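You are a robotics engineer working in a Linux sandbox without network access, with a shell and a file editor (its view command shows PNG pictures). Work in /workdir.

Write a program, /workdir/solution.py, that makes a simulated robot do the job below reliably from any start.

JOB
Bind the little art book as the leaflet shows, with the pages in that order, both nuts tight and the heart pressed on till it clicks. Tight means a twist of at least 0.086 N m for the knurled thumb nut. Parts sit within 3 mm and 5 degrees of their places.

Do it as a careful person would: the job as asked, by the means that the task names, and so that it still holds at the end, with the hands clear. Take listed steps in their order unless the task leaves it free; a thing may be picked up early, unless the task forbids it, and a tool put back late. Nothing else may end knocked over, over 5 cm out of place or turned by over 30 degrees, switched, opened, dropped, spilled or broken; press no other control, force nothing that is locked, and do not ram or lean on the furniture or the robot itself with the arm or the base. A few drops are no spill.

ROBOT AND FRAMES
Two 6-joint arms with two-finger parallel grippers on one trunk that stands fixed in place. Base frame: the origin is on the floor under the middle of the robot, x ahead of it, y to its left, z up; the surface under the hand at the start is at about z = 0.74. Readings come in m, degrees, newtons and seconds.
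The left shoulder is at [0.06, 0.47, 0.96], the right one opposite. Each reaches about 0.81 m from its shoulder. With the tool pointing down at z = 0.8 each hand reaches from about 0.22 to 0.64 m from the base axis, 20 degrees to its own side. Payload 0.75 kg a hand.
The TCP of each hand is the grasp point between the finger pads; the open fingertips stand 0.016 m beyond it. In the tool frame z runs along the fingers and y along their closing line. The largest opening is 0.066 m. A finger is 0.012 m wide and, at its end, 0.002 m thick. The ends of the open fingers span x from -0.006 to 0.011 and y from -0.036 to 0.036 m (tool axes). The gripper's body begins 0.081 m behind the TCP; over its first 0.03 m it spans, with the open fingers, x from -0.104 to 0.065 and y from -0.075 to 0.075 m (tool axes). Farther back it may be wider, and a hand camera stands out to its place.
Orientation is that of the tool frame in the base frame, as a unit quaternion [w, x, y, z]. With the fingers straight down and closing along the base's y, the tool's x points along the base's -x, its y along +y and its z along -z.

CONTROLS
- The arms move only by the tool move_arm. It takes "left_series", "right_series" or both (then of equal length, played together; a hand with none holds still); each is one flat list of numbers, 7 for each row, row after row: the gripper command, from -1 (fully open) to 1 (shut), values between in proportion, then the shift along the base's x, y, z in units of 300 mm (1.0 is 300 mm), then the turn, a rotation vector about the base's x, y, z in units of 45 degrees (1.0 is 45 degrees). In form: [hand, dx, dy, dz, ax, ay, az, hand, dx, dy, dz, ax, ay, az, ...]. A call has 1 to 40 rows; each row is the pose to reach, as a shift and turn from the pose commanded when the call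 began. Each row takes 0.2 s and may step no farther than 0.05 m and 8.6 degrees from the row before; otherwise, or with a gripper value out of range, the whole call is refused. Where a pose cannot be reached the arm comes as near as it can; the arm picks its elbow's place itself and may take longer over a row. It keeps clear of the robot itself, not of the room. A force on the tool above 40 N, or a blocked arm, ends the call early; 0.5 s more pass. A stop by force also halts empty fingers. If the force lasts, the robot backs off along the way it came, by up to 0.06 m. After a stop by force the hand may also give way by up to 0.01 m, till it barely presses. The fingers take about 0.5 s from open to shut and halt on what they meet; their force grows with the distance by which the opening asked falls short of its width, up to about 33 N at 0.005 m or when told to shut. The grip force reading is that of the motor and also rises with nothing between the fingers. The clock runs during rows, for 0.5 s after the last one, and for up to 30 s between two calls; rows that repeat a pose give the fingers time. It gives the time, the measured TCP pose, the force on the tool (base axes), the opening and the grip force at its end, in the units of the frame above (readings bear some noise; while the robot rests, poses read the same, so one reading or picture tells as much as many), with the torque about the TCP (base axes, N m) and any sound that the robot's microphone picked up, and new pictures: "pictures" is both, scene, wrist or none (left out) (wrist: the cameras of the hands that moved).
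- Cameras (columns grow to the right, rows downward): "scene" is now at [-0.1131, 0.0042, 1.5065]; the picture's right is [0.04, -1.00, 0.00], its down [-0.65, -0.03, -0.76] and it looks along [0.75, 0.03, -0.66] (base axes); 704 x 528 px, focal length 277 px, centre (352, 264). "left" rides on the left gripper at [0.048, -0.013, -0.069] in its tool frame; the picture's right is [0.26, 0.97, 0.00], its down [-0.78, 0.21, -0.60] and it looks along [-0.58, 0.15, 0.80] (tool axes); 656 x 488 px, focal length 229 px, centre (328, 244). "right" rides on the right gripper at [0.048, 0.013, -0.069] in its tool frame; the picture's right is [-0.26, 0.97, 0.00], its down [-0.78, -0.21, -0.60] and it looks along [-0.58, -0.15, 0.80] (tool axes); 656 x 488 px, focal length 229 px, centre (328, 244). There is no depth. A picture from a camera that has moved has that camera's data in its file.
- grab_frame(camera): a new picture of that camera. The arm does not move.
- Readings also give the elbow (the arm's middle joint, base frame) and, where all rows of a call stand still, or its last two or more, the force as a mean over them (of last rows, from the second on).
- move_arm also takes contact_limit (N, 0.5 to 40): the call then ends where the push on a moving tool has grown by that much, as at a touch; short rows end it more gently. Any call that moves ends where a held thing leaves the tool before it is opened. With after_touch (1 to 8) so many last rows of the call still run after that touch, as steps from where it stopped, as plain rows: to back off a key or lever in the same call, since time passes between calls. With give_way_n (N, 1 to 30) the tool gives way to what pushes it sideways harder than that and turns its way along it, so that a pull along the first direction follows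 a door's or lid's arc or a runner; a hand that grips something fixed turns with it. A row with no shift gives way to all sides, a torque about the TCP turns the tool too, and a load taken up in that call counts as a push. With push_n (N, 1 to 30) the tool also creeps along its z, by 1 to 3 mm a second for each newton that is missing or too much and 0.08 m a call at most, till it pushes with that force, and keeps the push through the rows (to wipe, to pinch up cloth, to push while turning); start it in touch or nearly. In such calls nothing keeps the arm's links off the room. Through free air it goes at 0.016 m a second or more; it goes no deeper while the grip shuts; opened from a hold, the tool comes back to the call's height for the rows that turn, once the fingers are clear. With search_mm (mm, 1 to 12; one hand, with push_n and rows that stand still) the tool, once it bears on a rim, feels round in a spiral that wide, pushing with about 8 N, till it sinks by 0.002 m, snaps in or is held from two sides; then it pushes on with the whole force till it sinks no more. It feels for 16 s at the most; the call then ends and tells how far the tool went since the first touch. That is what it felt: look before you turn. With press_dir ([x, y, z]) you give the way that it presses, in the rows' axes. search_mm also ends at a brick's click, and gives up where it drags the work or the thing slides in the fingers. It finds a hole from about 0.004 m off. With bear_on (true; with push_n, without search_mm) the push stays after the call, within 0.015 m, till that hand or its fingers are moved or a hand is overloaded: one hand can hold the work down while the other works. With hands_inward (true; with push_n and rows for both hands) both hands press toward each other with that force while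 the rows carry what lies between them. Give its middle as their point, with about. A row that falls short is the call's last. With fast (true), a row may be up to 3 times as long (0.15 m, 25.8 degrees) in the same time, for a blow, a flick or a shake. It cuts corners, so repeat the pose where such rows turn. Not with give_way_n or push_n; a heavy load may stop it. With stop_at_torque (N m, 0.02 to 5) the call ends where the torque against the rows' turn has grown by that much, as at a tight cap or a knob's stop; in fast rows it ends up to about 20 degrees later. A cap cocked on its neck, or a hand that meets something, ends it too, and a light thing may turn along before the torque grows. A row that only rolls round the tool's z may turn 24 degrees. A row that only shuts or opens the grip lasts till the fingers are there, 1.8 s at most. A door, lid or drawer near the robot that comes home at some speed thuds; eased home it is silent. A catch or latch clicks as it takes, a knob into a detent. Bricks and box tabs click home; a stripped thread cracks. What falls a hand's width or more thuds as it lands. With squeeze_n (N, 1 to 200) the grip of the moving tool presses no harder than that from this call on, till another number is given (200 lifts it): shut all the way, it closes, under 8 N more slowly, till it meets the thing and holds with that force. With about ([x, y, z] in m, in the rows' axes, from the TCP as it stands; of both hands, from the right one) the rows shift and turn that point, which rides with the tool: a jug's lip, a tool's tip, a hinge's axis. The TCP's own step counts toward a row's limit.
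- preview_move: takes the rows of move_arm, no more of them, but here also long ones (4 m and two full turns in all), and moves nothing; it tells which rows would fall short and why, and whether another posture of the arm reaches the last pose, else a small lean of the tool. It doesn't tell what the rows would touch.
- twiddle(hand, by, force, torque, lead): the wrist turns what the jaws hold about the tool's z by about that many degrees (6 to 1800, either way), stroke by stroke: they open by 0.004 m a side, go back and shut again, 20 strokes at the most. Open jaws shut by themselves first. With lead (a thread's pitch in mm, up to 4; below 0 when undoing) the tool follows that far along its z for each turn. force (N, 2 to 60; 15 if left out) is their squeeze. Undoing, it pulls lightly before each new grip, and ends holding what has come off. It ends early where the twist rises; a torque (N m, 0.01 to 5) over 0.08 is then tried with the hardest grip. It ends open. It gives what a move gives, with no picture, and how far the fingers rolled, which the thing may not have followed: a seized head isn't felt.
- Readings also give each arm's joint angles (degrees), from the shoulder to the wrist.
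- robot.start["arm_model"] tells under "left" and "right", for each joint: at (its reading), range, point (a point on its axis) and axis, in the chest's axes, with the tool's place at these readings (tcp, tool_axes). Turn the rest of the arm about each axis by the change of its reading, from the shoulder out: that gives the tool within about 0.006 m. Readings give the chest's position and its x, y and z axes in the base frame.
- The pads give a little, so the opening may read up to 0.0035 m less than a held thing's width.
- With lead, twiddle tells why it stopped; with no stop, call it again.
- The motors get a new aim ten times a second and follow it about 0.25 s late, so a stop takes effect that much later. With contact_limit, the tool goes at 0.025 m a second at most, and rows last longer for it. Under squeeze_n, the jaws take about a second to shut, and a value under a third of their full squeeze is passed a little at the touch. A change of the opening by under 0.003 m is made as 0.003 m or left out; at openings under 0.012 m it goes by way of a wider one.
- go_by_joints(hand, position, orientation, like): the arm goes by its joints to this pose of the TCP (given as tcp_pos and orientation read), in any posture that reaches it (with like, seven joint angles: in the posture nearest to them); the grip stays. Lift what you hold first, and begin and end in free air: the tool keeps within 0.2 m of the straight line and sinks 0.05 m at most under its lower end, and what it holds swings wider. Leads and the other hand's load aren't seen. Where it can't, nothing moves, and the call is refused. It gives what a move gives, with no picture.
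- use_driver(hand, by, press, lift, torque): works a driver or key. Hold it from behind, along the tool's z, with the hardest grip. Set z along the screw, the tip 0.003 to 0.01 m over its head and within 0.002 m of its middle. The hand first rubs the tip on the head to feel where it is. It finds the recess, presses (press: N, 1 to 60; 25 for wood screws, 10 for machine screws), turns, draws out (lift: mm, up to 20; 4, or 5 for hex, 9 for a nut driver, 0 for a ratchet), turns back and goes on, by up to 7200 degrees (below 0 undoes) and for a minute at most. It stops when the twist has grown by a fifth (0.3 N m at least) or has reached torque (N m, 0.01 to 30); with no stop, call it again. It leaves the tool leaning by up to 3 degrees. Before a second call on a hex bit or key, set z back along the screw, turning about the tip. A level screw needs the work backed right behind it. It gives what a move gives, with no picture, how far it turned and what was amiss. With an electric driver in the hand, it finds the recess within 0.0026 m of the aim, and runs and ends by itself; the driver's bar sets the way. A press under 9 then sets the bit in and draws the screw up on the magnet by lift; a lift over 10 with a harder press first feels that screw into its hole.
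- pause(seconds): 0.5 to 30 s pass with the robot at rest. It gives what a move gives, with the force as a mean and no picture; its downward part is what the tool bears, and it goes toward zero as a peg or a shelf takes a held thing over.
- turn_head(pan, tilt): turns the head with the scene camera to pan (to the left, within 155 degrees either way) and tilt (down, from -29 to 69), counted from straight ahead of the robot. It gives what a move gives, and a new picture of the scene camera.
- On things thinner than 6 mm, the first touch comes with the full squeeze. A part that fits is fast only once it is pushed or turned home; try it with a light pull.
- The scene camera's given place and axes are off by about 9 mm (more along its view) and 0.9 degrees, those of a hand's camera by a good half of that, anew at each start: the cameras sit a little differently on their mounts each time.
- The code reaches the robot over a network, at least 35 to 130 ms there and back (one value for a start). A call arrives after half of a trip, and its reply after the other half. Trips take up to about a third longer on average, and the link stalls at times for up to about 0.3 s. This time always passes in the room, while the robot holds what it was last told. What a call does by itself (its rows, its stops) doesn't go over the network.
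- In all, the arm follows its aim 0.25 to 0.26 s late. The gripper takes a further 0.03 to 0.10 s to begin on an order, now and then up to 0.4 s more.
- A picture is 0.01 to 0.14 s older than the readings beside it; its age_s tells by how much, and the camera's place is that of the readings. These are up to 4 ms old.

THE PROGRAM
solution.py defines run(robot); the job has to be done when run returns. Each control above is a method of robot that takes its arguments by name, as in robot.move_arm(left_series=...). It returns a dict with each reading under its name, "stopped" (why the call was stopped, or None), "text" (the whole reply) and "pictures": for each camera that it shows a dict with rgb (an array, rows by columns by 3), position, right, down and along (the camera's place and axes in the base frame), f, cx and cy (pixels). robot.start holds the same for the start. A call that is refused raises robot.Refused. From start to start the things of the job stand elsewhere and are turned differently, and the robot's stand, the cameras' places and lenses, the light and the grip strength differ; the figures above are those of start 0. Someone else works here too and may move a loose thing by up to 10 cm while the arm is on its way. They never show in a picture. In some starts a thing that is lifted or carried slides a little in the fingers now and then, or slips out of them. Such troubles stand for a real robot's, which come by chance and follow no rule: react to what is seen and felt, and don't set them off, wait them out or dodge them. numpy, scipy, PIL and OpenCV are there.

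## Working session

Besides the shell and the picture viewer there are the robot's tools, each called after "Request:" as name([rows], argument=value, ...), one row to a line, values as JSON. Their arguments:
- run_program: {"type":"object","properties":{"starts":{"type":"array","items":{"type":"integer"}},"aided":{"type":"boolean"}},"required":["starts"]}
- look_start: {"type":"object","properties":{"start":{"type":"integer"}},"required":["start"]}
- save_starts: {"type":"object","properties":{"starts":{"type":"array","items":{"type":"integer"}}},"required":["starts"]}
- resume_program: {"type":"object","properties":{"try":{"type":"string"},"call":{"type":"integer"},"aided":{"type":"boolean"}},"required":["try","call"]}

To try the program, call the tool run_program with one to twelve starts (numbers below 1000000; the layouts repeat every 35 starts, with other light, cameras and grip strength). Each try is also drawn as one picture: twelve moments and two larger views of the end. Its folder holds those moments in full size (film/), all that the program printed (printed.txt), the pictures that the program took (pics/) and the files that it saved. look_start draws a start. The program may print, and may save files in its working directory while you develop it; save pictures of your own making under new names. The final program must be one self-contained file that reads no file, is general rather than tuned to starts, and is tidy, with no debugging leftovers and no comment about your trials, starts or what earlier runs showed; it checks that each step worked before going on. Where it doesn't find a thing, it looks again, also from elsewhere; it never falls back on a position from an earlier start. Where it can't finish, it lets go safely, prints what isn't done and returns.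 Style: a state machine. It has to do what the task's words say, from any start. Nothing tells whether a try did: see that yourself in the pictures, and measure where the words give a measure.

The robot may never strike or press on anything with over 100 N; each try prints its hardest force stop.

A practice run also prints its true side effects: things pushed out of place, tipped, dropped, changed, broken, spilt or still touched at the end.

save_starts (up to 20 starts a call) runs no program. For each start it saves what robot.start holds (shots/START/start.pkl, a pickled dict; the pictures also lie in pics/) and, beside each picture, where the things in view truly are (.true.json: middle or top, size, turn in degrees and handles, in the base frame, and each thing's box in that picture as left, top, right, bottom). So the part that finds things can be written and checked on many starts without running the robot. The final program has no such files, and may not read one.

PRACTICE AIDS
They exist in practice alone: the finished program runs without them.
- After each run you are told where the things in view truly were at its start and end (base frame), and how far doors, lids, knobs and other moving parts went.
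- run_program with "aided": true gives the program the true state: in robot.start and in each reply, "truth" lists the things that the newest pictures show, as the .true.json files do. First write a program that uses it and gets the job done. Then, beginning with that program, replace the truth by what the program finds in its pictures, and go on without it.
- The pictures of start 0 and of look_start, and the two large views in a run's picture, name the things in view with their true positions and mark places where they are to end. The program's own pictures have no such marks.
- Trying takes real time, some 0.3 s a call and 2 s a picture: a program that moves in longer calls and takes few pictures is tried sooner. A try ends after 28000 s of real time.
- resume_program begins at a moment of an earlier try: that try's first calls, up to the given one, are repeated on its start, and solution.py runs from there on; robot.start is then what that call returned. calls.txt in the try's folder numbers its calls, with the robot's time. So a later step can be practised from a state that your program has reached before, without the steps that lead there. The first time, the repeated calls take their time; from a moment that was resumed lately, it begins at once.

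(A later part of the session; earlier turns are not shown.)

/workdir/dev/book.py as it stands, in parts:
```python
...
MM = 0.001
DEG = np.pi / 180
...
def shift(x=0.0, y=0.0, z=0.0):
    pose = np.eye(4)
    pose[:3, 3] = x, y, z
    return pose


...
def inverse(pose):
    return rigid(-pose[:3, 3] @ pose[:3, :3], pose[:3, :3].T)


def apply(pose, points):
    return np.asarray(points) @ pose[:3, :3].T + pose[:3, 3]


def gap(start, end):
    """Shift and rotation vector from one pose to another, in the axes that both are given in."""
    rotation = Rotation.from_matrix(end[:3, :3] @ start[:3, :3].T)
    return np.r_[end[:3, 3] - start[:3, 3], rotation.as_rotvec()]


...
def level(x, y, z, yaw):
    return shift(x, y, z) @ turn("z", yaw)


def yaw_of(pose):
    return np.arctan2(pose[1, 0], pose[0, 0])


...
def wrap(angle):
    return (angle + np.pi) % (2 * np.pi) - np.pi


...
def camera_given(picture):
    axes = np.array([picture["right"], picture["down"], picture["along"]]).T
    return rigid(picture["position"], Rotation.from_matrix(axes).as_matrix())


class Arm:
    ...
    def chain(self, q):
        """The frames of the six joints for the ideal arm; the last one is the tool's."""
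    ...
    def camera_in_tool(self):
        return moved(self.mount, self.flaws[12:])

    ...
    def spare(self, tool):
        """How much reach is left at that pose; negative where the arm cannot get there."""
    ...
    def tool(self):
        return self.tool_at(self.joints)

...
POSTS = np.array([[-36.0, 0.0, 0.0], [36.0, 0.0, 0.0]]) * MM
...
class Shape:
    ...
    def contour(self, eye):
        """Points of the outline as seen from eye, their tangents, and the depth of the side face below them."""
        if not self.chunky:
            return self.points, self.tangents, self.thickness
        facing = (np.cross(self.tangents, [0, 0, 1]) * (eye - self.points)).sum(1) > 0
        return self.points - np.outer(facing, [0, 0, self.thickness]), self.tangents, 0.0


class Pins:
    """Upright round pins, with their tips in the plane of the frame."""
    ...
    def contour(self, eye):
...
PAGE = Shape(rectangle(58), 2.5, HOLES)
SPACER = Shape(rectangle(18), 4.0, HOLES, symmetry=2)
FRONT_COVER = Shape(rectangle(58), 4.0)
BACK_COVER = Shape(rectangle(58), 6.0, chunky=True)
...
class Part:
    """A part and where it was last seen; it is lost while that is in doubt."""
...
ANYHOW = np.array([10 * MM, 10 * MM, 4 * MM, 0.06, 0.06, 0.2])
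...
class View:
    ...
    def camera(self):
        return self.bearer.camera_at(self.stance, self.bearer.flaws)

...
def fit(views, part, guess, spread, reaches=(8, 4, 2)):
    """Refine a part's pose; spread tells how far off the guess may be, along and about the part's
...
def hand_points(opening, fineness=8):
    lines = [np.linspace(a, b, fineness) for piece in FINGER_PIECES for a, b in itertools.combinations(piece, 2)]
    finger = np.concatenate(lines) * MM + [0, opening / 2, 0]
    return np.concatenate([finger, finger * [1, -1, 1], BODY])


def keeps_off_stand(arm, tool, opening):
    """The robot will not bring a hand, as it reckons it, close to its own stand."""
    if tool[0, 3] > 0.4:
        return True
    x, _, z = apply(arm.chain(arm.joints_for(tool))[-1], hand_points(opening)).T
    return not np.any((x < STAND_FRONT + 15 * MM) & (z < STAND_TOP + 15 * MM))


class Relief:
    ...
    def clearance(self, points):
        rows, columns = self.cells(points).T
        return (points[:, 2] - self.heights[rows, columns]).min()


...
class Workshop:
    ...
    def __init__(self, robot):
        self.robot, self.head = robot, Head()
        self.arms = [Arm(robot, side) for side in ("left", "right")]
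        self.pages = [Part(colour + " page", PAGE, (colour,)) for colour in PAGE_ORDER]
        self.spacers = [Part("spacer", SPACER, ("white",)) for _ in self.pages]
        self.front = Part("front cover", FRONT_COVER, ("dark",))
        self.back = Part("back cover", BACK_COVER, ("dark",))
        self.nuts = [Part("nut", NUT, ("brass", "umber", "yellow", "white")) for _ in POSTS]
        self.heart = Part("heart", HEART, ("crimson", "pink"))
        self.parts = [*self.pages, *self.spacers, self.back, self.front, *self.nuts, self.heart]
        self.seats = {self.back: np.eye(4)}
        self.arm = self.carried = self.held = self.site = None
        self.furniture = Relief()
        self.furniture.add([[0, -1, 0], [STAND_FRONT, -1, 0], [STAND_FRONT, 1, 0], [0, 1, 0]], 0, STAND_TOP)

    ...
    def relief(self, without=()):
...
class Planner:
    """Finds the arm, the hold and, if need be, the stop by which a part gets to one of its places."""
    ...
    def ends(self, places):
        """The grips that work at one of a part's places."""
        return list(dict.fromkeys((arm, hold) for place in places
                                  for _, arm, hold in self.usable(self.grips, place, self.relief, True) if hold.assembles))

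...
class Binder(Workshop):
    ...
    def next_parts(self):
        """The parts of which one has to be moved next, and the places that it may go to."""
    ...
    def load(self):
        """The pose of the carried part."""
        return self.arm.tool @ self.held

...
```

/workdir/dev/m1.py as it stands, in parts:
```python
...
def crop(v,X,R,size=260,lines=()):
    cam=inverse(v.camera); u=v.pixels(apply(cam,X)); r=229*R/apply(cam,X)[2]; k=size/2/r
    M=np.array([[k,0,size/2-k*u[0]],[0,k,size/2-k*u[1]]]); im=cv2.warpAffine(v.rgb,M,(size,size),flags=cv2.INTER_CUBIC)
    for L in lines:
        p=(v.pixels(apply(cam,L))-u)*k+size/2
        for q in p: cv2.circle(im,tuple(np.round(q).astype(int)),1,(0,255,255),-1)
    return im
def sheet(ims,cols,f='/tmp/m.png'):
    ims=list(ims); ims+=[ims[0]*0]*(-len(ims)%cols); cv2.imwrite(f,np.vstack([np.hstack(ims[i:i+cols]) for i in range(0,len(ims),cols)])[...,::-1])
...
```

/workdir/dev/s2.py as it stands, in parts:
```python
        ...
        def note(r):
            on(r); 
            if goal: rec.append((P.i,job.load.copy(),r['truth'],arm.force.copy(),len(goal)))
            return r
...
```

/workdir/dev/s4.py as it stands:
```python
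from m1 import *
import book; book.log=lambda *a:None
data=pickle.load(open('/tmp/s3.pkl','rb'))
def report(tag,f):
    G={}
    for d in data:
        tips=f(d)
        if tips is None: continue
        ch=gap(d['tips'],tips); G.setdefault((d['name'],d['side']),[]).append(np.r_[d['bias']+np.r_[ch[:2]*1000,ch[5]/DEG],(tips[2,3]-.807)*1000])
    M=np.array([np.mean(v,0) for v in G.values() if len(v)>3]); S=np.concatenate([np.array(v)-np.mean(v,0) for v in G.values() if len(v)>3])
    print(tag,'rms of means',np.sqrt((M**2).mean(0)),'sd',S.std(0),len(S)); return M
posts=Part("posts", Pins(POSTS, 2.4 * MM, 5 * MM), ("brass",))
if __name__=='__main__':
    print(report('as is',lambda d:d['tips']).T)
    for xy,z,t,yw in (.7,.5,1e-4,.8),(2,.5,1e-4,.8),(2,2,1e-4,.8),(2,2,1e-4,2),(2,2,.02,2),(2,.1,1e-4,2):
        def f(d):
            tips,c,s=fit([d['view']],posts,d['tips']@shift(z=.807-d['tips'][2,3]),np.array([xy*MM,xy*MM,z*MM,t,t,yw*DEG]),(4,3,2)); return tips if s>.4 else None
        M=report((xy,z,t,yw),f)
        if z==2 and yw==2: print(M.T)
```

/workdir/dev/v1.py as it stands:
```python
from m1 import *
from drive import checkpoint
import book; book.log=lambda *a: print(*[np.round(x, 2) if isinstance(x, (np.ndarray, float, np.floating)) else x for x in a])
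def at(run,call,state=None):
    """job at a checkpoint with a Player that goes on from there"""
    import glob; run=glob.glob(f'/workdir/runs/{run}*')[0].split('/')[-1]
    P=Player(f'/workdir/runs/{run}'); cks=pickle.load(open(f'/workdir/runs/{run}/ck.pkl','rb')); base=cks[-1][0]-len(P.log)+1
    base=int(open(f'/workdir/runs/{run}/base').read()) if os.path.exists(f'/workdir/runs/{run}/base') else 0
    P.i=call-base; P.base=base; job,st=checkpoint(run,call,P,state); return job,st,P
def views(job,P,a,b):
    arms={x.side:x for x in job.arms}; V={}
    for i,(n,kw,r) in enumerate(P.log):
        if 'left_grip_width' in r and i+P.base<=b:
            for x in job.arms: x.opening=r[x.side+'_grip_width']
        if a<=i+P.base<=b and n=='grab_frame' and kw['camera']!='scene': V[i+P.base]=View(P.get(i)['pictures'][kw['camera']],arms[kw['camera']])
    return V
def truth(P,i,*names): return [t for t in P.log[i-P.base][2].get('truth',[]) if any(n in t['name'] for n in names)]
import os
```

```bash
cd /workdir/dev && cat > s5.py <<'E'
from s4 import *
SH={'spacer':SPACER,'back cover':BACK_COVER}
def board(d,free=ANYHOW*[1,1,.5,1,1,1]):
    n,c,pose=d['top']; p=Part(n,SH.get(n,PAGE),c)
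    q,cnt,s=fit([d['view']],p,pose,free,(12,6,4,2,2))
    if cnt<20 or s<.45: return None
    return level(*q[:2,3],.807+q[2,3]-pose[2,3],yaw_of(d['tips'])+wrap(2*(yaw_of(q)-yaw_of(d['tips'])))/2)
print(report('board',board).T)
print(report('board flat',lambda d:board(d,np.array([.01,.01,.002,1e-3,1e-3,.2]))).T)
for names in ('brass',),('brass','umber'),('brass','umber','yellow'):
  for r in 2.2,2.4,2.6:
    pp=Part("posts", Pins(POSTS, r * MM, 5 * MM), names)
    def f(d):
        tips,c,s=fit([d['view']],pp,d['tips']@shift(z=.807-d['tips'][2,3]),np.array([2*MM,2*MM,.5*MM,1e-4,1e-4,.8*DEG]),(4,3,2)); return tips if s>.4 else None
    report((names,r),f)
ims=[]
for nm,side in('036_start11','right'),('036_start14','right'),('036_start15','right'),('036_start1','right'),('036_start7','left'):
    for d in [d for d in data if d['name']==nm and d['side']==side][1:7:2]:
        v=d['view']
        for p in POSTS:
            ims.append(crop(v,apply(d['tips'],p-[0,0,.003]),.008,210,[apply(d['tips'],Pins([p],2.4*MM,5*MM).contour(inverse(inverse(v.camera)@d['tips'])[:3,3])[0])]))
sheet(ims,6)
E
python3 s5.py
```

```text
board rms of means [0.48 0.52 0.11 0.49] sd [0.44 0.52 0.51 0.61] 72
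[[ 0.56 -0.44  0.16  0.4  -0.15  0.6  -0.51 -0.71]
 [-0.52  0.1   0.87  0.54 -0.44  0.12  0.07  0.8 ]
 [ 0.03 -0.13  0.04 -0.19 -0.12 -0.11  0.04 -0.11]
 [-0.31 -0.32 -0.66 -0.59 -0.5  -0.29 -0.39 -0.69]]
board flat rms of means [0.46 0.51 0.1  0.62] sd [0.43 0.53 0.49 0.58] 72
[[ 0.6  -0.37  0.13  0.42 -0.12  0.69 -0.44 -0.56]
 [-0.45 -0.03  0.83  0.52 -0.56  0.13  0.1   0.78]
 [-0.06 -0.03  0.01 -0.14 -0.19 -0.06  0.09 -0.11]
 [-0.46 -0.52 -0.57 -0.66 -0.35 -0.46 -0.44 -1.13]]
(('brass',), 2.2) rms of means [0.5  0.5  0.28 0.47] sd [0.38 0.44 0.46 0.38] 87
(('brass',), 2.4) rms of means [0.53 0.5  0.32 0.66] sd [0.38 0.37 0.46 0.37] 86
(('brass',), 2.6) rms of means [0.53 0.59 0.32 0.8 ] sd [0.4  0.37 0.44 0.42] 76
(('brass', 'umber'), 2.2) rms of means [0.5  0.49 0.27 0.44] sd [0.38 0.44 0.47 0.39] 87
(('brass', 'umber'), 2.4) rms of means [0.52 0.5  0.32 0.65] sd [0.36 0.36 0.47 0.4 ] 87
(('brass', 'umber'), 2.6) rms of means [0.55 0.57 0.39 0.9 ] sd [0.37 0.42 0.55 0.44] 81
(('brass', 'umber', 'yellow'), 2.2) rms of means [0.5  0.48 0.25 0.53] sd [0.37 0.35 0.43 0.37] 82
(('brass', 'umber', 'yellow'), 2.4) rms of means [0.52 0.52 0.28 0.78] sd [0.36 0.35 0.44 0.32] 82
(('brass', 'umber', 'yellow'), 2.6) rms of means [0.56 0.57 0.33 1.05] sd [0.42 0.36 0.51 0.42] 76
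```

View /tmp/m.png

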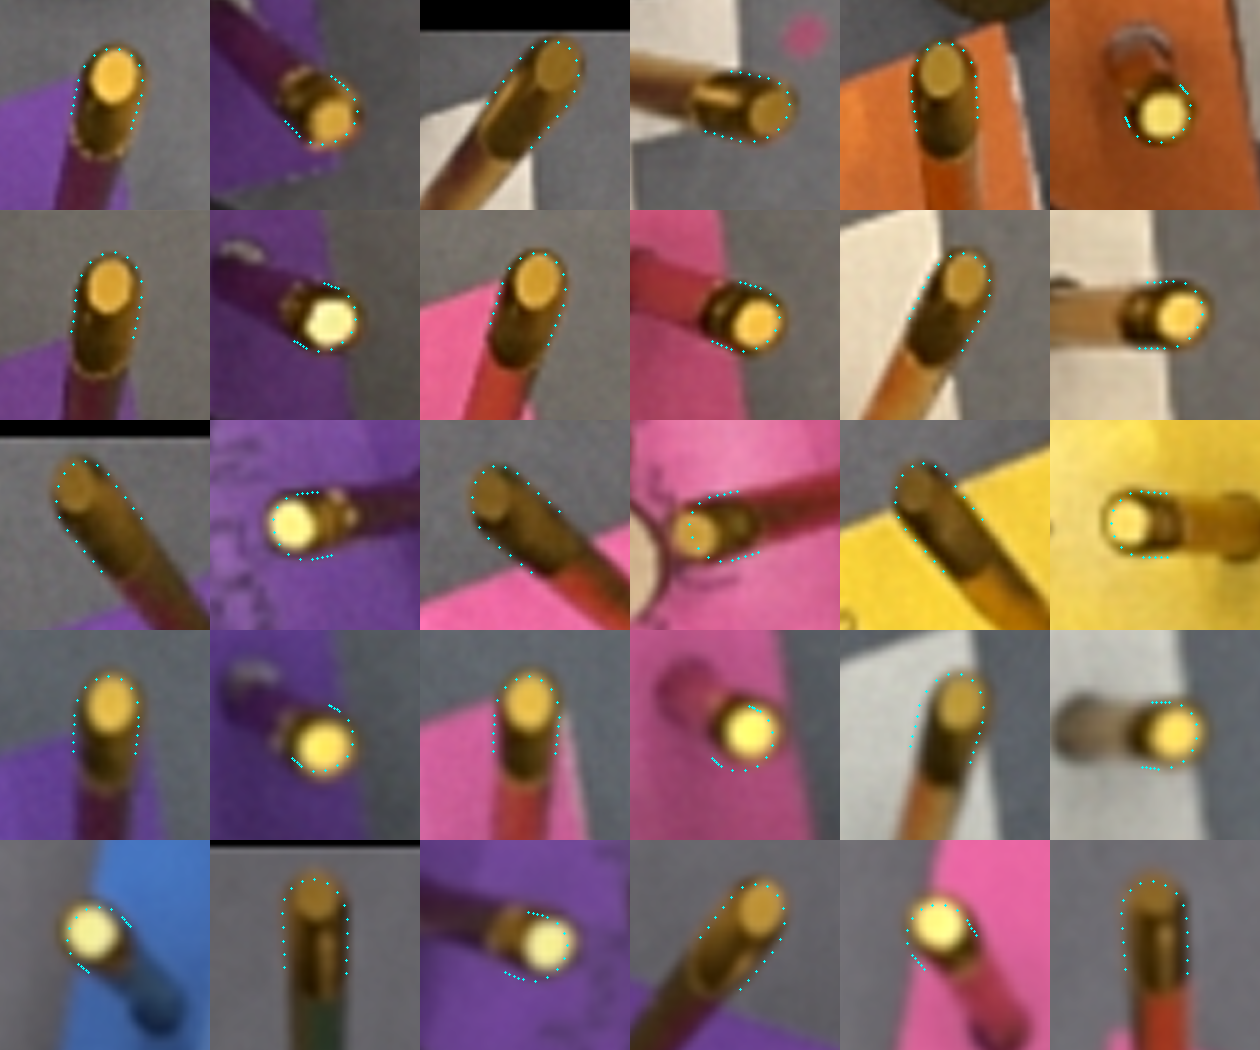

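```bash
cd /workdir/dev && cat > s6.py <<'E'
from s4 import *
G={}
for d in data:
    v=d['view']; tool=v.camera@inverse(v.bearer.camera_in_tool()); ax=tool[:2,0]/np.linalg.norm(tool[:2,0]); ay=np.array([-ax[1],ax[0]])
    off=(tool@d['held']-d['tips'])[:3,3]*1000
    G.setdefault((d['side'],d['name'],d['key'],int(np.sign(ax[1]))),[]).append([d['bias'][:2]@ax,d['bias'][:2]@ay,off[:2]@ax,off[:2]@ay,off[2],*(gap(d['held0'],d['held'])[:3]*1000)])
for k in sorted(G): print(*k,len(G[k]),np.mean(G[k],0))
E
python3 s6.py
```

```text
left 036_start0 page -1 1 [  0.3   -1.    24.09 -23.16  23.2   -0.04  -0.07   0.2 ]
left 036_start1 page -1 5 [  0.28   0.62 -38.85 -31.42  28.48  -0.14   0.05   0.11]
left 036_start11 page -1 5 [  0.22  -0.83 -41.26 -32.32  33.65  -0.18   0.01  -0.01]
left 036_start14 page -1 5 [-0.35 -0.5  -5.69 14.8  22.39 -0.12  0.03  0.06]
left 036_start15 page -1 1 [ -0.21   0.69 -37.24 -40.72  53.99  -0.14   0.07  -0.29]
left 036_start15 page 1 5 [  0.54  -0.4  -47.51  34.96  21.76   0.02  -0.02   0.18]
left 036_start4 page -1 1 [ -0.46  -0.67  25.87 -32.49  23.25  -0.17   0.     0.26]
left 036_start4 page 1 6 [  0.12   0.67 -49.31  42.06  22.52  -0.03   0.     0.22]
left 036_start4 spacer -1 7 [ -0.1   -0.64 -46.96  40.06  27.18  -0.13   0.06   0.05]
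left 036_start7 page -1 1 [ -0.84   0.28 -31.82 -42.22  23.52  -0.02   0.08   0.06]
left 036_start7 page 1 6 [  0.78   0.68 -15.46  33.82  22.78   0.04   0.02   0.29]
left 036_start7 spacer -1 6 [ -1.01  -0.32 -44.71   8.59  24.45  -0.13   0.04  -0.03]
right 036_start1 front 1 1 [  0.34   0.84 -41.31  33.04  38.68   0.14  -0.21   0.16]
right 036_start1 page 1 2 [ -0.21   0.4  -40.87  33.    35.63  -0.96  -0.02   1.69]
right 036_start1 spacer 1 7 [ -0.     0.36 -32.52  34.98  24.32  -0.04   0.09  -0.11]
right 036_start11 page 1 2 [  1.1   -0.4  -28.67  49.26  22.75  -0.08  -0.05  -0.02]
right 036_start11 spacer 1 9 [  0.74  -0.06 -32.38  33.5   24.56  -0.     0.1   -0.23]
right 036_start14 front 1 1 [  0.33  -0.05 -38.21  39.73  54.09  -0.04  -0.14   0.04]
right 036_start14 page 1 2 [  0.61  -0.53 -39.82  37.12  52.95  -0.15  -0.08   0.06]
right 036_start14 spacer 1 7 [  0.63  -0.39 -32.18  38.38  24.53  -0.12   0.    -0.01]
right 036_start15 front 1 1 [-0.93  1.12 25.51 22.4  22.28 -0.19 -0.04  0.34]
right 036_start15 page 1 1 [ -1.46  -0.83 -51.6  -71.    22.03  -0.06   0.02   0.11]
right 036_start15 spacer 1 7 [ -0.69  -0.3  -48.32 -32.32  23.39  -0.28  -0.02   0.42]
```

```bash
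cd /workdir/dev && cat > s7.py <<'E'
from s4 import *
G={}; R={}
for d in data:
    L=R.setdefault(d['name'],None) or pickle.load(open(f"/workdir/runs/{d['name']}/rec.pkl",'rb')); R={d['name']:L}
    i=[k for k in range(d['n'],d['n']+6) if L[k][0]=='grab_frame'][1]; T=L[i][2]['truth']
    v=d['view']; tool=v.camera@inverse(v.bearer.camera_in_tool()); load=tool@d['held']; sh={'page':PAGE,'spacer':SPACER,'front':FRONT_COVER}[d['key']]
    m=apply(load,sh.middle); c=[t for t in T if d['key'] in t['name'] and np.hypot(*(np.array(t['centre'])-m)[:2])<.008 and t['centre'][2]>.81]; b=[t for t in T if 'back' in t['name']]
    if not c or not b: continue
    dl=(np.array(c[0]['centre'])-m)*1000; e=(np.array(b[0]['centre'])-apply(d['tips'],BACK_COVER.middle))*1000
    G.setdefault((d['side'],d['name'],d['key']),[]).append([*dl,*e[:2],*(dl-e)[:2],*(d['bias'][:2]-(dl-e)[:2]),*(load-d['tips'])[:3,3]*1000])
print('held err xyz | posts err | visual bias | kinematic bias | offset')
for k in sorted(G):
    if len(G[k])>1: print(*k,len(G[k]),np.mean(G[k],0))
E
python3 s7.py
```

```text
held err xyz | posts err | visual bias | kinematic bias | offset
left 036_start1 page 5 [ -2.55   1.25   0.89  -2.83   1.35   0.28  -0.09   0.38  -0.08 -37.56  33.1   28.48]
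left 036_start11 page 5 [ -6.66  -1.39   1.07  -6.54  -1.14  -0.11  -0.25  -0.71   0.02 -33.81  40.53  33.65]
left 036_start14 page 5 [-0.26 -2.33  1.08 -0.4  -1.93  0.14 -0.41 -0.63  0.77 14.06  6.44 22.39]
left 036_start15 page 6 [  1.48   0.64   1.38   2.01   0.22  -0.53   0.42   0.97   0.06 -35.13 -34.16  27.14]
left 036_start4 page 2 [ -7.41   1.39   1.24  -7.48   1.97   0.07  -0.58  -0.9    0.77 -42.07 -49.84  22.29]
left 036_start4 spacer 5 [-7.4   1.62 -1.8  -7.66  1.83  0.26 -0.2  -0.84  0.2  39.16 47.58 28.1 ]
left 036_start7 page 7 [ -0.67   4.18   1.91  -0.43   3.85  -0.24   0.33  -0.51   0.32 -33.14 -19.27  22.88]
left 036_start7 spacer 6 [-0.86  4.28 -1.35 -0.82  3.71 -0.05  0.56 -0.46  0.37 -0.06 46.01 24.45]
right 036_start1 page 2 [ -3.07   1.64   1.02  -2.64   1.31  -0.42   0.33   0.04  -0.56 -31.09 -42.37  35.63]
right 036_start1 spacer 7 [ -3.04   1.2   -2.    -2.65   1.1   -0.4    0.1    0.03  -0.12 -33.01 -34.46  24.32]
right 036_start11 page 2 [ -6.76  -1.07   0.96  -6.93  -1.83   0.17   0.76   0.21   0.35 -48.67 -29.65  22.75]
right 036_start11 spacer 9 [ -6.99  -1.24  -2.07  -6.63  -1.52  -0.35   0.28   0.4    0.46 -32.98 -32.87  24.56]
right 036_start14 page 2 [ -0.    -2.27   1.25  -0.1   -2.58   0.09   0.31   0.45   0.29 -38.1  -38.87  52.95]
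right 036_start14 spacer 7 [ -0.17  -2.4   -1.64  -0.11  -2.59  -0.06   0.19   0.47   0.43 -39.2  -31.13  24.53]
right 036_start15 spacer 7 [  1.84   0.05  -1.28   1.3    0.17   0.55  -0.11  -0.22  -0.58  33.37 -47.53  23.39]
```

```bash
cd /workdir/dev && cat > s8.py <<'E'
from s4 import *
from scipy.optimize import least_squares
import itertools
for (name,side),ds in itertools.groupby(sorted(data,key=lambda d:(d['name'],d['side'])),key=lambda d:(d['name'],d['side'])):
    ds=list(ds)
    if len(ds)<5: continue
    L=pickle.load(open(f"/workdir/runs/{name}/rec.pkl",'rb')); arm=ds[0]['view'].bearer; S=[]
    for j,d in enumerate(ds):
        sh={'page':PAGE,'spacer':SPACER,'front':FRONT_COVER}[d['key']]; sense=np.zeros(6); arm.note(L[d['n']][2]); q0=arm.joints
        for i in range(d['n']+2,d['n']+30):
            n,kw,r=L[i]
            if n!='move_arm': continue
            arm.note(r); m=apply(arm.tool@d['held'],sh.middle)
            if m[2]<.8095+(sh.thickness-.0025) or arm.opening>sh.size[1]+.002: break
            c=[t for t in r['truth'] if d['key'] in t['name'] and np.hypot(*(np.array(t['centre'])-m)[:2])<.012 and t['centre'][2]>.805]
            if not c: break
            S.append((j,i-d['n'],arm.joints.copy(),apply(d['held'],sh.middle),np.array(c[0]['centre']),(m-d['tips'][:3,3])*1000,(np.array(c[0]['centre'])-m)*1000))
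    # per-event means removed
    J=np.array([s[0] for s in S]); E=np.array([s[6] for s in S]); K=np.array([s[1] for s in S]); X=np.array([s[5] for s in S])
    for j in set(J): E[J==j]-=E[(J==j)&(K>2)].mean(0); X[J==j]-=X[(J==j)&(K>2)].mean(0)
    print(name,side,len(S),'sd homing',E[K>2].std(0),'| look',E[K==2].mean(0),'+-',E[K==2].std(0),'first',E[K==4].mean(0),'at',X[K==4].mean(0))
    print('    flaws',arm.flaws[:6]/DEG,arm.flaws[6:9]*1000,arm.flaws[9:12]/DEG,arm.flaws[12:15]*1000,arm.flaws[15:]/DEG)
    if name in('036_start11',): print(np.c_[X[K==2],E[K==2]])
E
python3 s8.py
```

```text
036_start1 left 36 sd homing [0.26 0.29 0.28] | look [ 0.03 -0.09 -0.29] +- [0.41 0.13 0.32] first [-0.26  0.05  0.07] at [ 0.47 -2.75  7.25]
    flaws [-0.62  0.16  0.06  1.34 -0.15  0.61] [ 0.56 -0.96  1.33] [-0.05 -0.02  0.03] [ 4.94 -3.26 -5.52] [ 0.06 -0.43 -0.  ]
036_start1 right 75 sd homing [0.29 0.32 0.29] | look [-0.26  0.09 -0.25] +- [0.24 0.21 0.28] first [-0.16  0.08 -0.12] at [-0.73  2.61  9.91]
    flaws [ 1.39  0.58 -0.19 -4.23 -1.31 -2.22] [-0.23  2.19  0.57] [-0.12 -0.19  0.04] [ 6.77  6.05 -7.73] [-0.46 -0.59 -0.1 ]
036_start11 left 38 sd homing [0.33 0.21 0.26] | look [ 0.13 -0.07  0.24] +- [0.32 0.46 0.1 ] first [0.19 0.15 0.18] at [-0.83 -2.49  6.54]
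    flaws [-0.99  0.05 -0.32  2.71 -1.67  0.1 ] [-1.18  2.57  0.11] [-0.13  0.11  0.03] [ 7.21 -1.12 -1.93] [-0.22 -0.4  -0.01]
[[-42.    40.74  27.71   0.3    0.56   0.29]
 [-31.99  45.14  27.44   0.24   0.36   0.06]
 [-30.31  43.05  27.31  -0.44  -0.55   0.19]
 [-26.1   32.79  12.27   0.5   -0.19   0.33]
 [-35.45  44.94  26.69   0.05  -0.54   0.31]]
036_start11 right 112 sd homing [0.29 0.3  0.29] | look [-0.3   0.09 -0.01] +- [0.38 0.29 0.24] first [-0.07  0.01 -0.03] at [-0.49  2.9   9.32]
    flaws [-0.38  0.31 -0.04  1.6  -2.4  -3.36] [-0.81 -1.8   0.78] [ 0.08 -0.22 -0.01] [6.08 1.48 8.28] [ 0.01  0.47 -0.09]
[[-35.24 -34.18  12.53  -0.16  -0.42   0.07]
 [-35.26 -30.45  13.34  -0.46   0.4   -0.01]
 [-36.69 -31.48  13.35  -0.81  -0.12   0.25]
 [-49.86 -32.33  11.88  -0.54   0.13   0.52]
 [-34.11 -30.23  15.57   0.28  -0.27  -0.07]
 [-19.64 -43.11  12.56  -0.16   0.11   0.24]
 [-46.98 -31.55  12.66  -0.02   0.3   -0.16]
 [-35.9  -31.76  14.09   0.43  -0.24  -0.16]
 [-36.02 -31.57  13.28  -0.58   0.24  -0.22]
 [-29.11 -48.12  11.42  -0.6    0.48  -0.27]
 [-35.12 -32.14  12.52  -0.63   0.39  -0.27]]
036_start14 left 54 sd homing [0.31 0.26 0.29] | look [ 0.08 -0.04 -0.03] +- [0.18 0.18 0.35] first [ 0.09 -0.02  0.08] at [-0.82 -3.05  7.41]
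    flaws [-0.25 -0.26 -0.25  1.38 -0.28  1.56] [-0.58  3.35  0.33] [-0.03  0.37  0.03] [-1.75  5.28  4.46] [ 0.91  0.12 -0.08]
036_start14 right 82 sd homing [0.31 0.28 0.31] | look [-0.09 -0.04  0.13] +- [0.25 0.19 0.29] first [-0.02 -0.    0.05] at [-0.5   2.33  9.71]
    flaws [-1.28  0.25  0.19  4.39  0.1   1.99] [ 0.32 -2.82  0.72] [ 0.34 -0.37 -0.04] [ 3.88 -3.22  0.68] [ 0.03 -0.2   0.09]
036_start15 left 41 sd homing [0.27 0.31 0.23] | look [-0.02 -0.02  0.16] +- [0.41 0.35 0.28] first [-0.26  0.11 -0.05] at [-0.2  -2.87  8.45]
    flaws [ 0.66 -0.39  0.16 -1.71  0.05  2.22] [-0.38 -1.82  1.06] [ 0.22  0.42 -0.01] [3.61 2.56 5.42] [-0.44 -0.13 -0.09]
036_start15 right 73 sd homing [0.26 0.27 0.28] | look [0.05 0.16 0.18] +- [0.28 0.38 0.31] first [-0.01  0.07 -0.05] at [-1.31  2.88 10.53]
    flaws [ 0.7   0.31  0.58 -2.4  -0.    1.61] [0.48 2.18 1.34] [ 0.09 -0.33  0.02] [-2.35 -1.78 -3.19] [ 0.03 -0.12  0.05]
036_start4 left 135 sd homing [0.29 0.3  0.31] | look [0.01 0.12 0.1 ] +- [0.19 0.39 0.28] first [-0.06  0.15  0.05] at [ 1.4  -0.35  6.93]
    flaws [-1.02 -0.37 -0.08  3.73 -2.31 -0.18] [0.06 1.83 0.5 ] [-0.19  0.36  0.02] [-6.15  1.62  2.84] [-0.11 -0.23  0.01]
036_start7 left 106 sd homing [0.26 0.28 0.28] | look [ 0.02 -0.03 -0.02] +- [0.28 0.29 0.31] first [0.02 0.08 0.  ] at [ 1.12 -2.    6.79]
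    flaws [-1.66  0.89 -0.29  6.21 -0.08  0.29] [0.28 2.09 0.89] [-0.27 -0.7   0.04] [-0.45  0.08 -0.02] [ 0.25 -0.97 -0.01]
```

```bash
cd /workdir/dev && cat > s9.py <<'E'
from s4 import *
import itertools
for (name,side),ds in itertools.groupby(sorted(data,key=lambda d:(d['name'],d['side'])),key=lambda d:(d['name'],d['side'])):
    ds=list(ds); L=pickle.load(open(f"/workdir/runs/{name}/rec.pkl",'rb')); arm=ds[0]['view'].bearer; G=[];M=[]
    for n,kw,r in L[:600]:
        if n=='move_arm' or n=='go_by_joints': last=r
        if n=='grab_frame' and kw['camera']==side:
            arm.note(last); g=camera_given(r['pictures'][side]); m=inverse(arm.chain(arm.joints)[-1])@g
            M.append(gap(arm.mount,m)/([MM]*3+[DEG]*3)); G.append(gap(arm.chain(arm.joints)[-1],g@inverse(arm.mount))/([MM]*3+[DEG]*3))
    print(name,side,len(M),'mount',np.mean(M,0),np.std(M,0),'world',np.mean(G,0),np.std(G,0))
print(r.keys(), [x for x in L if x[0]=='grab_frame'][3][2]['pictures'])
E
python3 s9.py
```

```text
036_start0 left 29 mount [ 0.48  0.31  0.1   0.02 -0.05  0.05] [0.4  0.45 0.18 0.05 0.04 0.04] world [-0.65  0.03 -0.07  0.05 -0.07 -0.04] [0.27 0.24 0.18 0.03 0.03 0.04]
036_start1 left 59 mount [-0.01 -0.21 -0.02  0.02 -0.05 -0.03] [0.31 0.39 0.18 0.06 0.04 0.04] world [ 0.53 -0.03  0.08  0.05 -0.05  0.04] [0.16 0.17 0.17 0.03 0.03 0.04]
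036_start1 right 57 mount [-0.18 -0.29  0.05 -0.05  0.03  0.01] [0.29 0.22 0.17 0.03 0.05 0.04] world [-0.28 -0.21 -0.14  0.05 -0.04 -0.03] [0.18 0.17 0.15 0.03 0.03 0.04]
036_start11 left 43 mount [ 0.23  0.31  0.01  0.04 -0.05 -0.04] [0.39 0.46 0.21 0.05 0.05 0.06] world [-0.59 -0.06  0.03  0.02 -0.07  0.05] [0.17 0.19 0.22 0.04 0.03 0.06]
036_start11 right 61 mount [ 0.23  0.08  0.25 -0.06  0.01  0.01] [0.27 0.21 0.16 0.04 0.04 0.05] world [ 0.12  0.44 -0.17  0.02 -0.05 -0.03] [0.18 0.14 0.14 0.03 0.03 0.05]
036_start14 left 54 mount [ 0.06  0.42 -0.13 -0.02 -0.02 -0.02] [0.47 0.38 0.23 0.05 0.05 0.05] world [-0.61  0.5   0.06  0.04  0.04  0.01] [0.18 0.18 0.22 0.03 0.04 0.04]
036_start14 right 51 mount [-0.01  0.29  0.13 -0.01  0.04  0.07] [0.2  0.31 0.17 0.04 0.04 0.04] world [ 0.32  0.17 -0.14  0.06  0.03 -0.06] [0.22 0.19 0.17 0.04 0.03 0.04]
036_start15 left 61 mount [-0.14  0.13 -0.11  0.03 -0.06 -0.09] [0.42 0.59 0.19 0.1  0.09 0.06] world [ 0.81  0.03  0.16 -0.09 -0.1   0.1 ] [0.23 0.21 0.18 0.04 0.03 0.06]
036_start15 right 50 mount [-0.3  -0.26  0.03 -0.05 -0.07 -0.04] [0.4  0.2  0.19 0.07 0.06 0.05] world [-0.1  -0.56 -0.16 -0.07 -0.09  0.02] [0.18 0.22 0.17 0.05 0.04 0.05]
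036_start4 left 81 mount [ 0.12  0.17 -0.06 -0.03 -0.01  0.05] [0.32 0.55 0.22 0.06 0.05 0.05] world [-0.67  0.29  0.1   0.04  0.07 -0.06] [0.16 0.18 0.21 0.03 0.03 0.04]
036_start7 left 81 mount [ 0.01  0.15 -0.15  0.   -0.02  0.04] [0.41 0.52 0.27 0.09 0.05 0.06] world [-0.37  0.39  0.13 -0.   -0.09 -0.04] [0.23 0.17 0.25 0.04 0.04 0.05]
dict_keys(['stopped', 'text', 't', 'left_tcp_pos', 'left_orientation', 'left_force', 'left_ft_torque', 'left_grip_width', 'left_gripper_force', 'left_joint angles', 'left_elbow', 'right_tcp_pos', 'right_orientation', 'right_force', 'right_ft_torque', 'right_grip_width', 'right_gripper_force', 'right_joint angles', 'right_elbow', "left joints allow a turn about the tool's z of", 'chest position', 'chest axes', 'head pan, tilt', 'truth', 'pictures']) {'left': {'position': array([0.31, 0.65, 0.96]), 'right': array([ 0.59,  0.81, -0.06]), 'down': array([ 0.54, -0.33,  0.78]), 'along': array([ 0.61, -0.49, -0.63]), 'f': 229.3, 'cx': 328.0, 'cy': 244.0, 'age_s': 0.023}}
```

```bash
cd /workdir && grep -v "  home " runs/036_start11/notes.txt | awk '/by_drag/{p=1} p' | cut -c1-170 | head -56; python3 - <<'E'
import pickle
L=pickle.load(open('runs/036_start11/rec.pkl','rb'))
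for i in list(range(704,728)):
    n,kw,r=L[i]; t=r.get('truth')
    print(i,n,r['right_force'],r['right_grip_width'],[(x['name'][:6],x['centre'],x.get('yaw'),x['tilt']) for x in t if ('spacer' in x['name'] and x['centre'][2]>.787) or 'back' in x['name']])
E
```

```text
PLAN spacer right by_drag [ 247.97 -262.35  757.  ] [ 267.97 -262.58  757.  ] 0.23
@ 662 LOOK 631
   examine spacer 2 147 0.97 40.58 [ 248.08 -262.48  756.8 ] [-0.27 -0.18 89.25]
  seen [ 0.1  -0.13 -0.2 ] [ 0.17 -0.27 -0.08]
@ 668 DRAG 639
    homed right 1.5 [-0.35  0.04  0.45] [0.32 0.07 0.16]
  sunk 0.02 [-0.32 -0.08 -0.02]
@ 679 PLAN 645
PLAN spacer right direct [ 267.97 -262.58  756.8 ] [312.12  42.68 794.  ] 0.31
@ 679 LOOK 645
   examine spacer 2 129 0.96 50.4 [ 264.25 -263.78  756.51] [-0.7  -0.23 88.81]
  seen [-3.72 -1.2  -0.3 ] [ 0.05 -0.43 -0.44]
@ 684 PICK 649
    homed right 1.5 [0.75 0.47 0.32] [ 0.4  -0.01  0.52]
  sunk -0.32 [-0.06  1.74  0.32]
  gripped 17.3 12.6
  lifted 17.3
@ 695 THREAD 654
  in hand 39 0.71 [-0.08 -0.21  0.77] [-0.31  0.48 -0.76]
  beside 50.95 [-36. -30.  20.] 0.0
  in hand 33 0.6 [0.28 0.02 0.64] [-0.77  0.63  0.27]
  posts 32 0.94 [-0.17  0.59  0.06] -0.32
    homed right 2.7 [ 0.7  -0.09  1.5 ] [-0.    0.08  0.2 ]
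    homed right 2.7 [-0.83  1.35 -0.26] [-0.23  0.14  0.04]
    homed right 2.7 [0.55 1.39 0.  ] [0.12 0.28 0.06]
  caught 4.4 [-1.01 -0.09  5.57] [-1.1 -3.8  9.5]
  caught 4.02 [-2.09 -1.18  5.96] [-2.3 -5.2  9.7]
  caught 3.35 [-3.33 -2.58  6.63] [-1.2 -1.6 11. ]
  caught 1.94 [-3.64 -2.56  8.06] [-2.4 -3.2 10. ]
  caught 6.88 [-5.17 -4.61 10.16] [-2.7 -4.9 15.1]
SETBACK THREAD Setback('the holes have missed the posts') 
@ 724 RECOVER 711
@ 725 THREAD 713
  in hand 30 0.55 [-0.   -0.85  4.39] [-1.97  0.39  0.01]
  beside 50.95 [-30. -36.  20.] 0.0
  in hand 34 0.62 [-0.16  0.07 -0.6 ] [ 0.34  0.97 -0.14]
  posts 0 0.0 [0. 0. 0.] 0.0
  book 18 0.3 [ 2.78  2.64 -0.46] [-0.49  7.5   2.94]
SETBACK THREAD Setback('the book is not where it was') 
@ 728 RECOVER 716
@ 729 THREAD 717
  in hand 32 0.58 [ 0.02 -0.03  0.29] [-0.15 -0.8   0.03]
  beside 52.35 [-24. -42.  20.] 0.0
  in hand 36 0.65 [-0.02  0.01 -0.26] [ 0.16  0.91 -0.04]
  posts 5 0.15 [0.96 0.67 0.04] 0.83
  book 43 0.75 [ 5.66  3.25 -1.07] [-0.05  0.19 -1.2 ]
  posts 28 0.82 [-0.31 -0.42 -0.01] 0.41
    homed right 2.6 [ 0.8   0.31 -0.07] [ 0.17 -0.12  0.01]
    homed right 2.6 [ 0.81 -0.7  -0.49] [ 0.06 -0.1   0.11]
    homed right 2.6 [-0.15 -0.79 -0.04] [-0.1   0.01  0.15]
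  caught 4.63 [ 0.07  0.25 12.33] [-2.  -2.7  7.3]
  caught 4.24 [-1.37 -1.41 12.75] [-2.3 -4.9 12. ]
  caught 4.56 [-2.69 -3.08 12.42] [-1.4 -3.4 12.5]
  caught 4.32 [-3.45 -4.82 12.65] [-2.4 -7.7 17.3]
  caught 4.27 [-4.95 -6.78 12.71] [-2.8 -4.7 17. ]
SETBACK THREAD Setback('the holes have missed the posts') 
704 move_arm [0.3, 0.6, 1.0] 0.0172 [('back c', [0.285, 0.041, 0.777], -89.0, 0), ('spacer', [0.305, 0.047, 0.826], 91.0, 1)]
705 move_arm [0.7, 0.8, 1.5] 0.0172 [('back c', [0.285, 0.041, 0.777], -89.0, 0), ('spacer', [0.304, 0.043, 0.818], 91.0, 1)]
706 move_arm [0.4, 0.4, 0.7] 0.0172 [('back c', [0.285, 0.041, 0.777], -89.0, 0), ('spacer', [0.305, 0.043, 0.815], 91.0, 1)]
707 move_arm [-0.2, 1.1, 0.6] 0.0172 [('back c', [0.285, 0.041, 0.777], -89.0, 0), ('spacer', [0.307, 0.042, 0.811], 91.0, 1)]
708 move_arm [0.2, 1.0, 1.5] 0.0172 [('back c', [0.285, 0.041, 0.777], -89.0, 0), ('spacer', [0.307, 0.042, 0.81], 91.0, 1)]
709 move_arm [-0.2, 1.1, 0.7] 0.0172 [('back c', [0.285, 0.041, 0.777], -89.0, 0), ('spacer', [0.304, 0.046, 0.825], 91.0, 1)]
710 move_arm [0.2, 1.0, 0.4] 0.0172 [('back c', [0.285, 0.041, 0.777], -89.0, 0), ('spacer', [0.306, 0.044, 0.818], 91.0, 1)]
711 move_arm [0.2, 0.4, 0.3] 0.0172 [('back c', [0.285, 0.041, 0.777], -89.0, 0), ('spacer', [0.306, 0.043, 0.815], 91.0, 1)]
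712 move_arm [0.8, 1.8, 1.1] 0.0172 [('back c', [0.285, 0.041, 0.777], -89.0, 0), ('spacer', [0.306, 0.041, 0.812], 91.0, 1)]
713 move_arm [0.1, -0.1, 1.1] 0.0172 [('back c', [0.285, 0.041, 0.777], -89.0, 0), ('spacer', [0.306, 0.041, 0.81], 91.0, 1)]
714 move_arm [0.0, -0.9, 1.3] 0.0172 [('back c', [0.285, 0.041, 0.777], -89.0, 0), ('spacer', [0.306, 0.041, 0.806], 91.0, 1)]
715 move_arm [-0.1, -0.1, 1.8] 0.0172 [('back c', [0.285, 0.041, 0.777], -89.0, 0), ('spacer', [0.306, 0.042, 0.803], 91.0, 1)]
716 move_arm [-1.1, -3.8, 9.5] 0.0173 [('back c', [0.285, 0.041, 0.777], -89.0, 0), ('spacer', [0.306, 0.043, 0.803], 91.0, 1)]
717 move_arm [-0.7, -1.3, 4.8] 0.0172 [('back c', [0.287, 0.042, 0.777], -89.0, 0), ('spacer', [0.307, 0.043, 0.803], 91.0, 0)]
718 move_arm [-2.3, -5.2, 9.7] 0.0172 [('back c', [0.287, 0.043, 0.777], -89.0, 0), ('spacer', [0.307, 0.044, 0.803], 91.0, 1)]
719 move_arm [0.7, -0.2, 6.3] 0.0173 [('back c', [0.288, 0.043, 0.777], -89.0, 0), ('spacer', [0.308, 0.044, 0.803], 91.0, 1)]
720 move_arm [-1.2, -1.6, 11.0] 0.0172 [('back c', [0.288, 0.044, 0.777], -89.0, 0), ('spacer', [0.309, 0.045, 0.803], 91.0, 1)]
721 move_arm [-1.8, -2.1, 8.0] 0.0173 [('back c', [0.289, 0.044, 0.777], -89.0, 0), ('spacer', [0.309, 0.045, 0.803], 91.0, 1)]
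722 move_arm [-2.4, -3.2, 10.0] 0.0172 [('back c', [0.289, 0.044, 0.777], -89.0, 0), ('spacer', [0.309, 0.045, 0.803], 91.0, 1)]
723 move_arm [0.2, -0.7, 8.6] 0.0173 [('back c', [0.29, 0.045, 0.777], -89.0, 0), ('spacer', [0.31, 0.046, 0.803], 91.0, 1)]
724 move_arm [-2.7, -4.9, 15.1] 0.0172 [('back c', [0.29, 0.045, 0.777], -89.0, 0), ('spacer', [0.31, 0.046, 0.803], 91.0, 1)]
725 move_arm [0.6, -0.1, -1.6] 0.0172 [('back c', [0.291, 0.044, 0.777], -89.0, 0), ('spacer', [0.311, 0.043, 0.836], 91.0, 1)]Traceback (most recent call last):
  File "<stdin>", line 5, in <module>
KeyError: 'right_force'
```

```bash
cd /workdir && grep -v "  home " runs/036_start14/notes.txt | awk '/@ 932/{p=1} p' | cut -c1-170 | head -14; cd dev; cat > q1.py <<'E'
from v1 import *
job,st,P=at('036_start4',771) if 0 else (None,None,None)
cks=pickle.load(open('/workdir/runs/036_start4/ck.pkl','rb')); print([(n,s) for n,s,b in cks[-4:]])
job,st,P=at('036_start4',cks[-3][0],'PLAN')
parts,places=job.next_parts(); pl=Planner(job,parts[0]); print(places[0][:3,3],job.front.pose[:3,3],yaw_of(job.front.pose)/DEG,job.front.lost)
print('starts',len(pl.starts),{a.side for _,a,_ in pl.starts},'ends',len(pl.ends(places)),{a.side for a,_ in pl.ends(places)})
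for arm,hold in pl.grips:
    t=places[0]@hold.tool
    if hold.assembles and arm.side=='left' and hold.cost<1.6: print(arm.side,round(hold.cost,2),round(arm.spare(t)*1000),round(pl.relief.clearance(apply(t,hand_points(hold.opening)))*1000,1),keeps_off_stand(arm,t,hold.opening))
E
python3 q1.py; grep "PLAN " ../runs/036_start4/notes.txt | grep -v "^@"
```

```text
@ 932 SEARCH 983
   examine front cover 2 5 0.05 3.09 [369.81  55.18 796.88] [ -1.98  -2.8  -72.96]
   examine nut 3 14 0.15 0.14 [387.79 190.32 757.86] [ 6.08 -0.4  17.17]
   examine nut 1 5 0.16 1.23 [368.24 114.17 754.45] [-0.54  1.49 17.18]
   examine nut 1 3 0.09 0.01 [192.12  22.77 753.95] [1.04 0.49 0.  ]
   examine front cover 1 12 0.21 0.26 [195.45  30.48 753.99] [ 0.23 -0.53 91.31]
   examine front cover 2 68 0.48 2.27 [336.4  238.01 753.92] [  1.79  -0.07 179.43]
   examine nut 3 14 0.15 0.14 [387.79 190.32 757.86] [ 6.08 -0.4  17.17]
   examine nut 1 5 0.16 1.23 [368.24 114.17 754.45] [-0.54  1.49 17.18]
   examine nut 1 3 0.09 0.01 [192.12  22.77 753.95] [1.04 0.49 0.  ]
   examine nut 2 50 0.81 4.24 [336.38 127.31 815.41] [ 0.78 -1.21 17.18]
  searched 0.12 4 []
@ 944 LOCATE 992
   examine front cover 2 13 0.09 2.38 [337.5  278.35 800.5 ] [ 5.26  3.73 -0.35]
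[(770, 'SEAT'), (772, 'PLAN'), (772, 'FINISH'), (773, 'DONE')]
[0.33 0.34 0.8 ] [ 0.36 -0.06  0.74] 0.1923088081082853 False
starts 0 set() ends 48 {'left'}
left 1.25 200 41.5 True
left 1.0 213 52.6 True
left 0.75 219 52.6 True
left 0.5 203 52.6 True
left 0.25 187 52.5 True
left 0.0 171 52.5 True
left 0.25 155 52.5 True
left 0.5 139 52.5 True
left 0.75 125 52.5 True
left 1.0 111 52.5 True
left 1.25 101 52.5 True
left 1.5 93 52.5 True
left 1.25 146 34.5 True
left 1.0 130 46.7 True
left 0.75 116 52.6 True
left 0.5 104 52.6 True
left 0.25 95 52.5 True
left 0.0 89 52.5 True
left 0.25 89 52.5 True
left 0.5 92 52.5 True
left 0.75 100 52.5 True
left 1.0 110 52.5 True
left 1.25 124 52.5 True
left 1.5 139 52.5 True
PLAN back cover left direct [346.37 347.5  751.7 ] [351.18 333.64 752.  ] 0.39
PLAN blue page left direct [433.72 463.96 755.5 ] [350.64 335.08 757.26] 0.0
PLAN spacer left direct [344.52 -31.77 757.  ] [350.49 335.93 761.5 ] 0.0
PLAN purple page left direct [332.57 608.45 755.5 ] [349.84 335.71 764.  ] 0.0
PLAN spacer left direct [298.45 -32.03 757.  ] [349.57 336.59 768.  ] 0.0
PLAN pink page left direct [435.81 113.88 755.5 ] [349.27 336.67 770.5 ] 0.0
PLAN spacer left direct [436.59 -31.19 757.  ] [348.96 335.89 774.5 ] 0.23
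PLAN orange page left direct [532.79 609.78 755.5 ] [346.05 336.   777.  ] 0.01
PLAN spacer left direct [390.55 -31.48 757.  ] [345.73 336.35 781.  ] 0.0
PLAN yellow page left direct [335.75 113.21 755.5 ] [345.87 336.49 783.5 ] 0.0
PLAN spacer left direct [482.66 -30.91 757.  ] [345.76 336.   787.5 ] 0.9
PLAN green page left direct [333.62 463.3  755.5 ] [341.07 335.7  790.  ] 0.01
PLAN spacer right by_stop [528.68 -30.63 757.  ] [338.09 113.13 757.  ] 0.86
PLAN spacer left direct [338.09 113.13 757.  ] [339.9  336.18 794.  ] 0.0
PLAN red page left direct [432.67 609.18 755.5 ] [338.83 337.01 796.5 ] 0.0
PLAN spacer right by_drag [574.64 -30.34 757.  ] [524.64 -30.65 757.  ] 10.89
PLAN spacer right by_stop [524.64 -30.65 756.22] [338.09 113.13 757.  ] 0.92
PLAN spacer right by_stop [532.62 -29.59 756.93] [338.09 113.13 757.  ] 1.01
PLAN spacer left direct [338.09 113.13 757.  ] [336.54 339.48 800.5 ] 0.01
```

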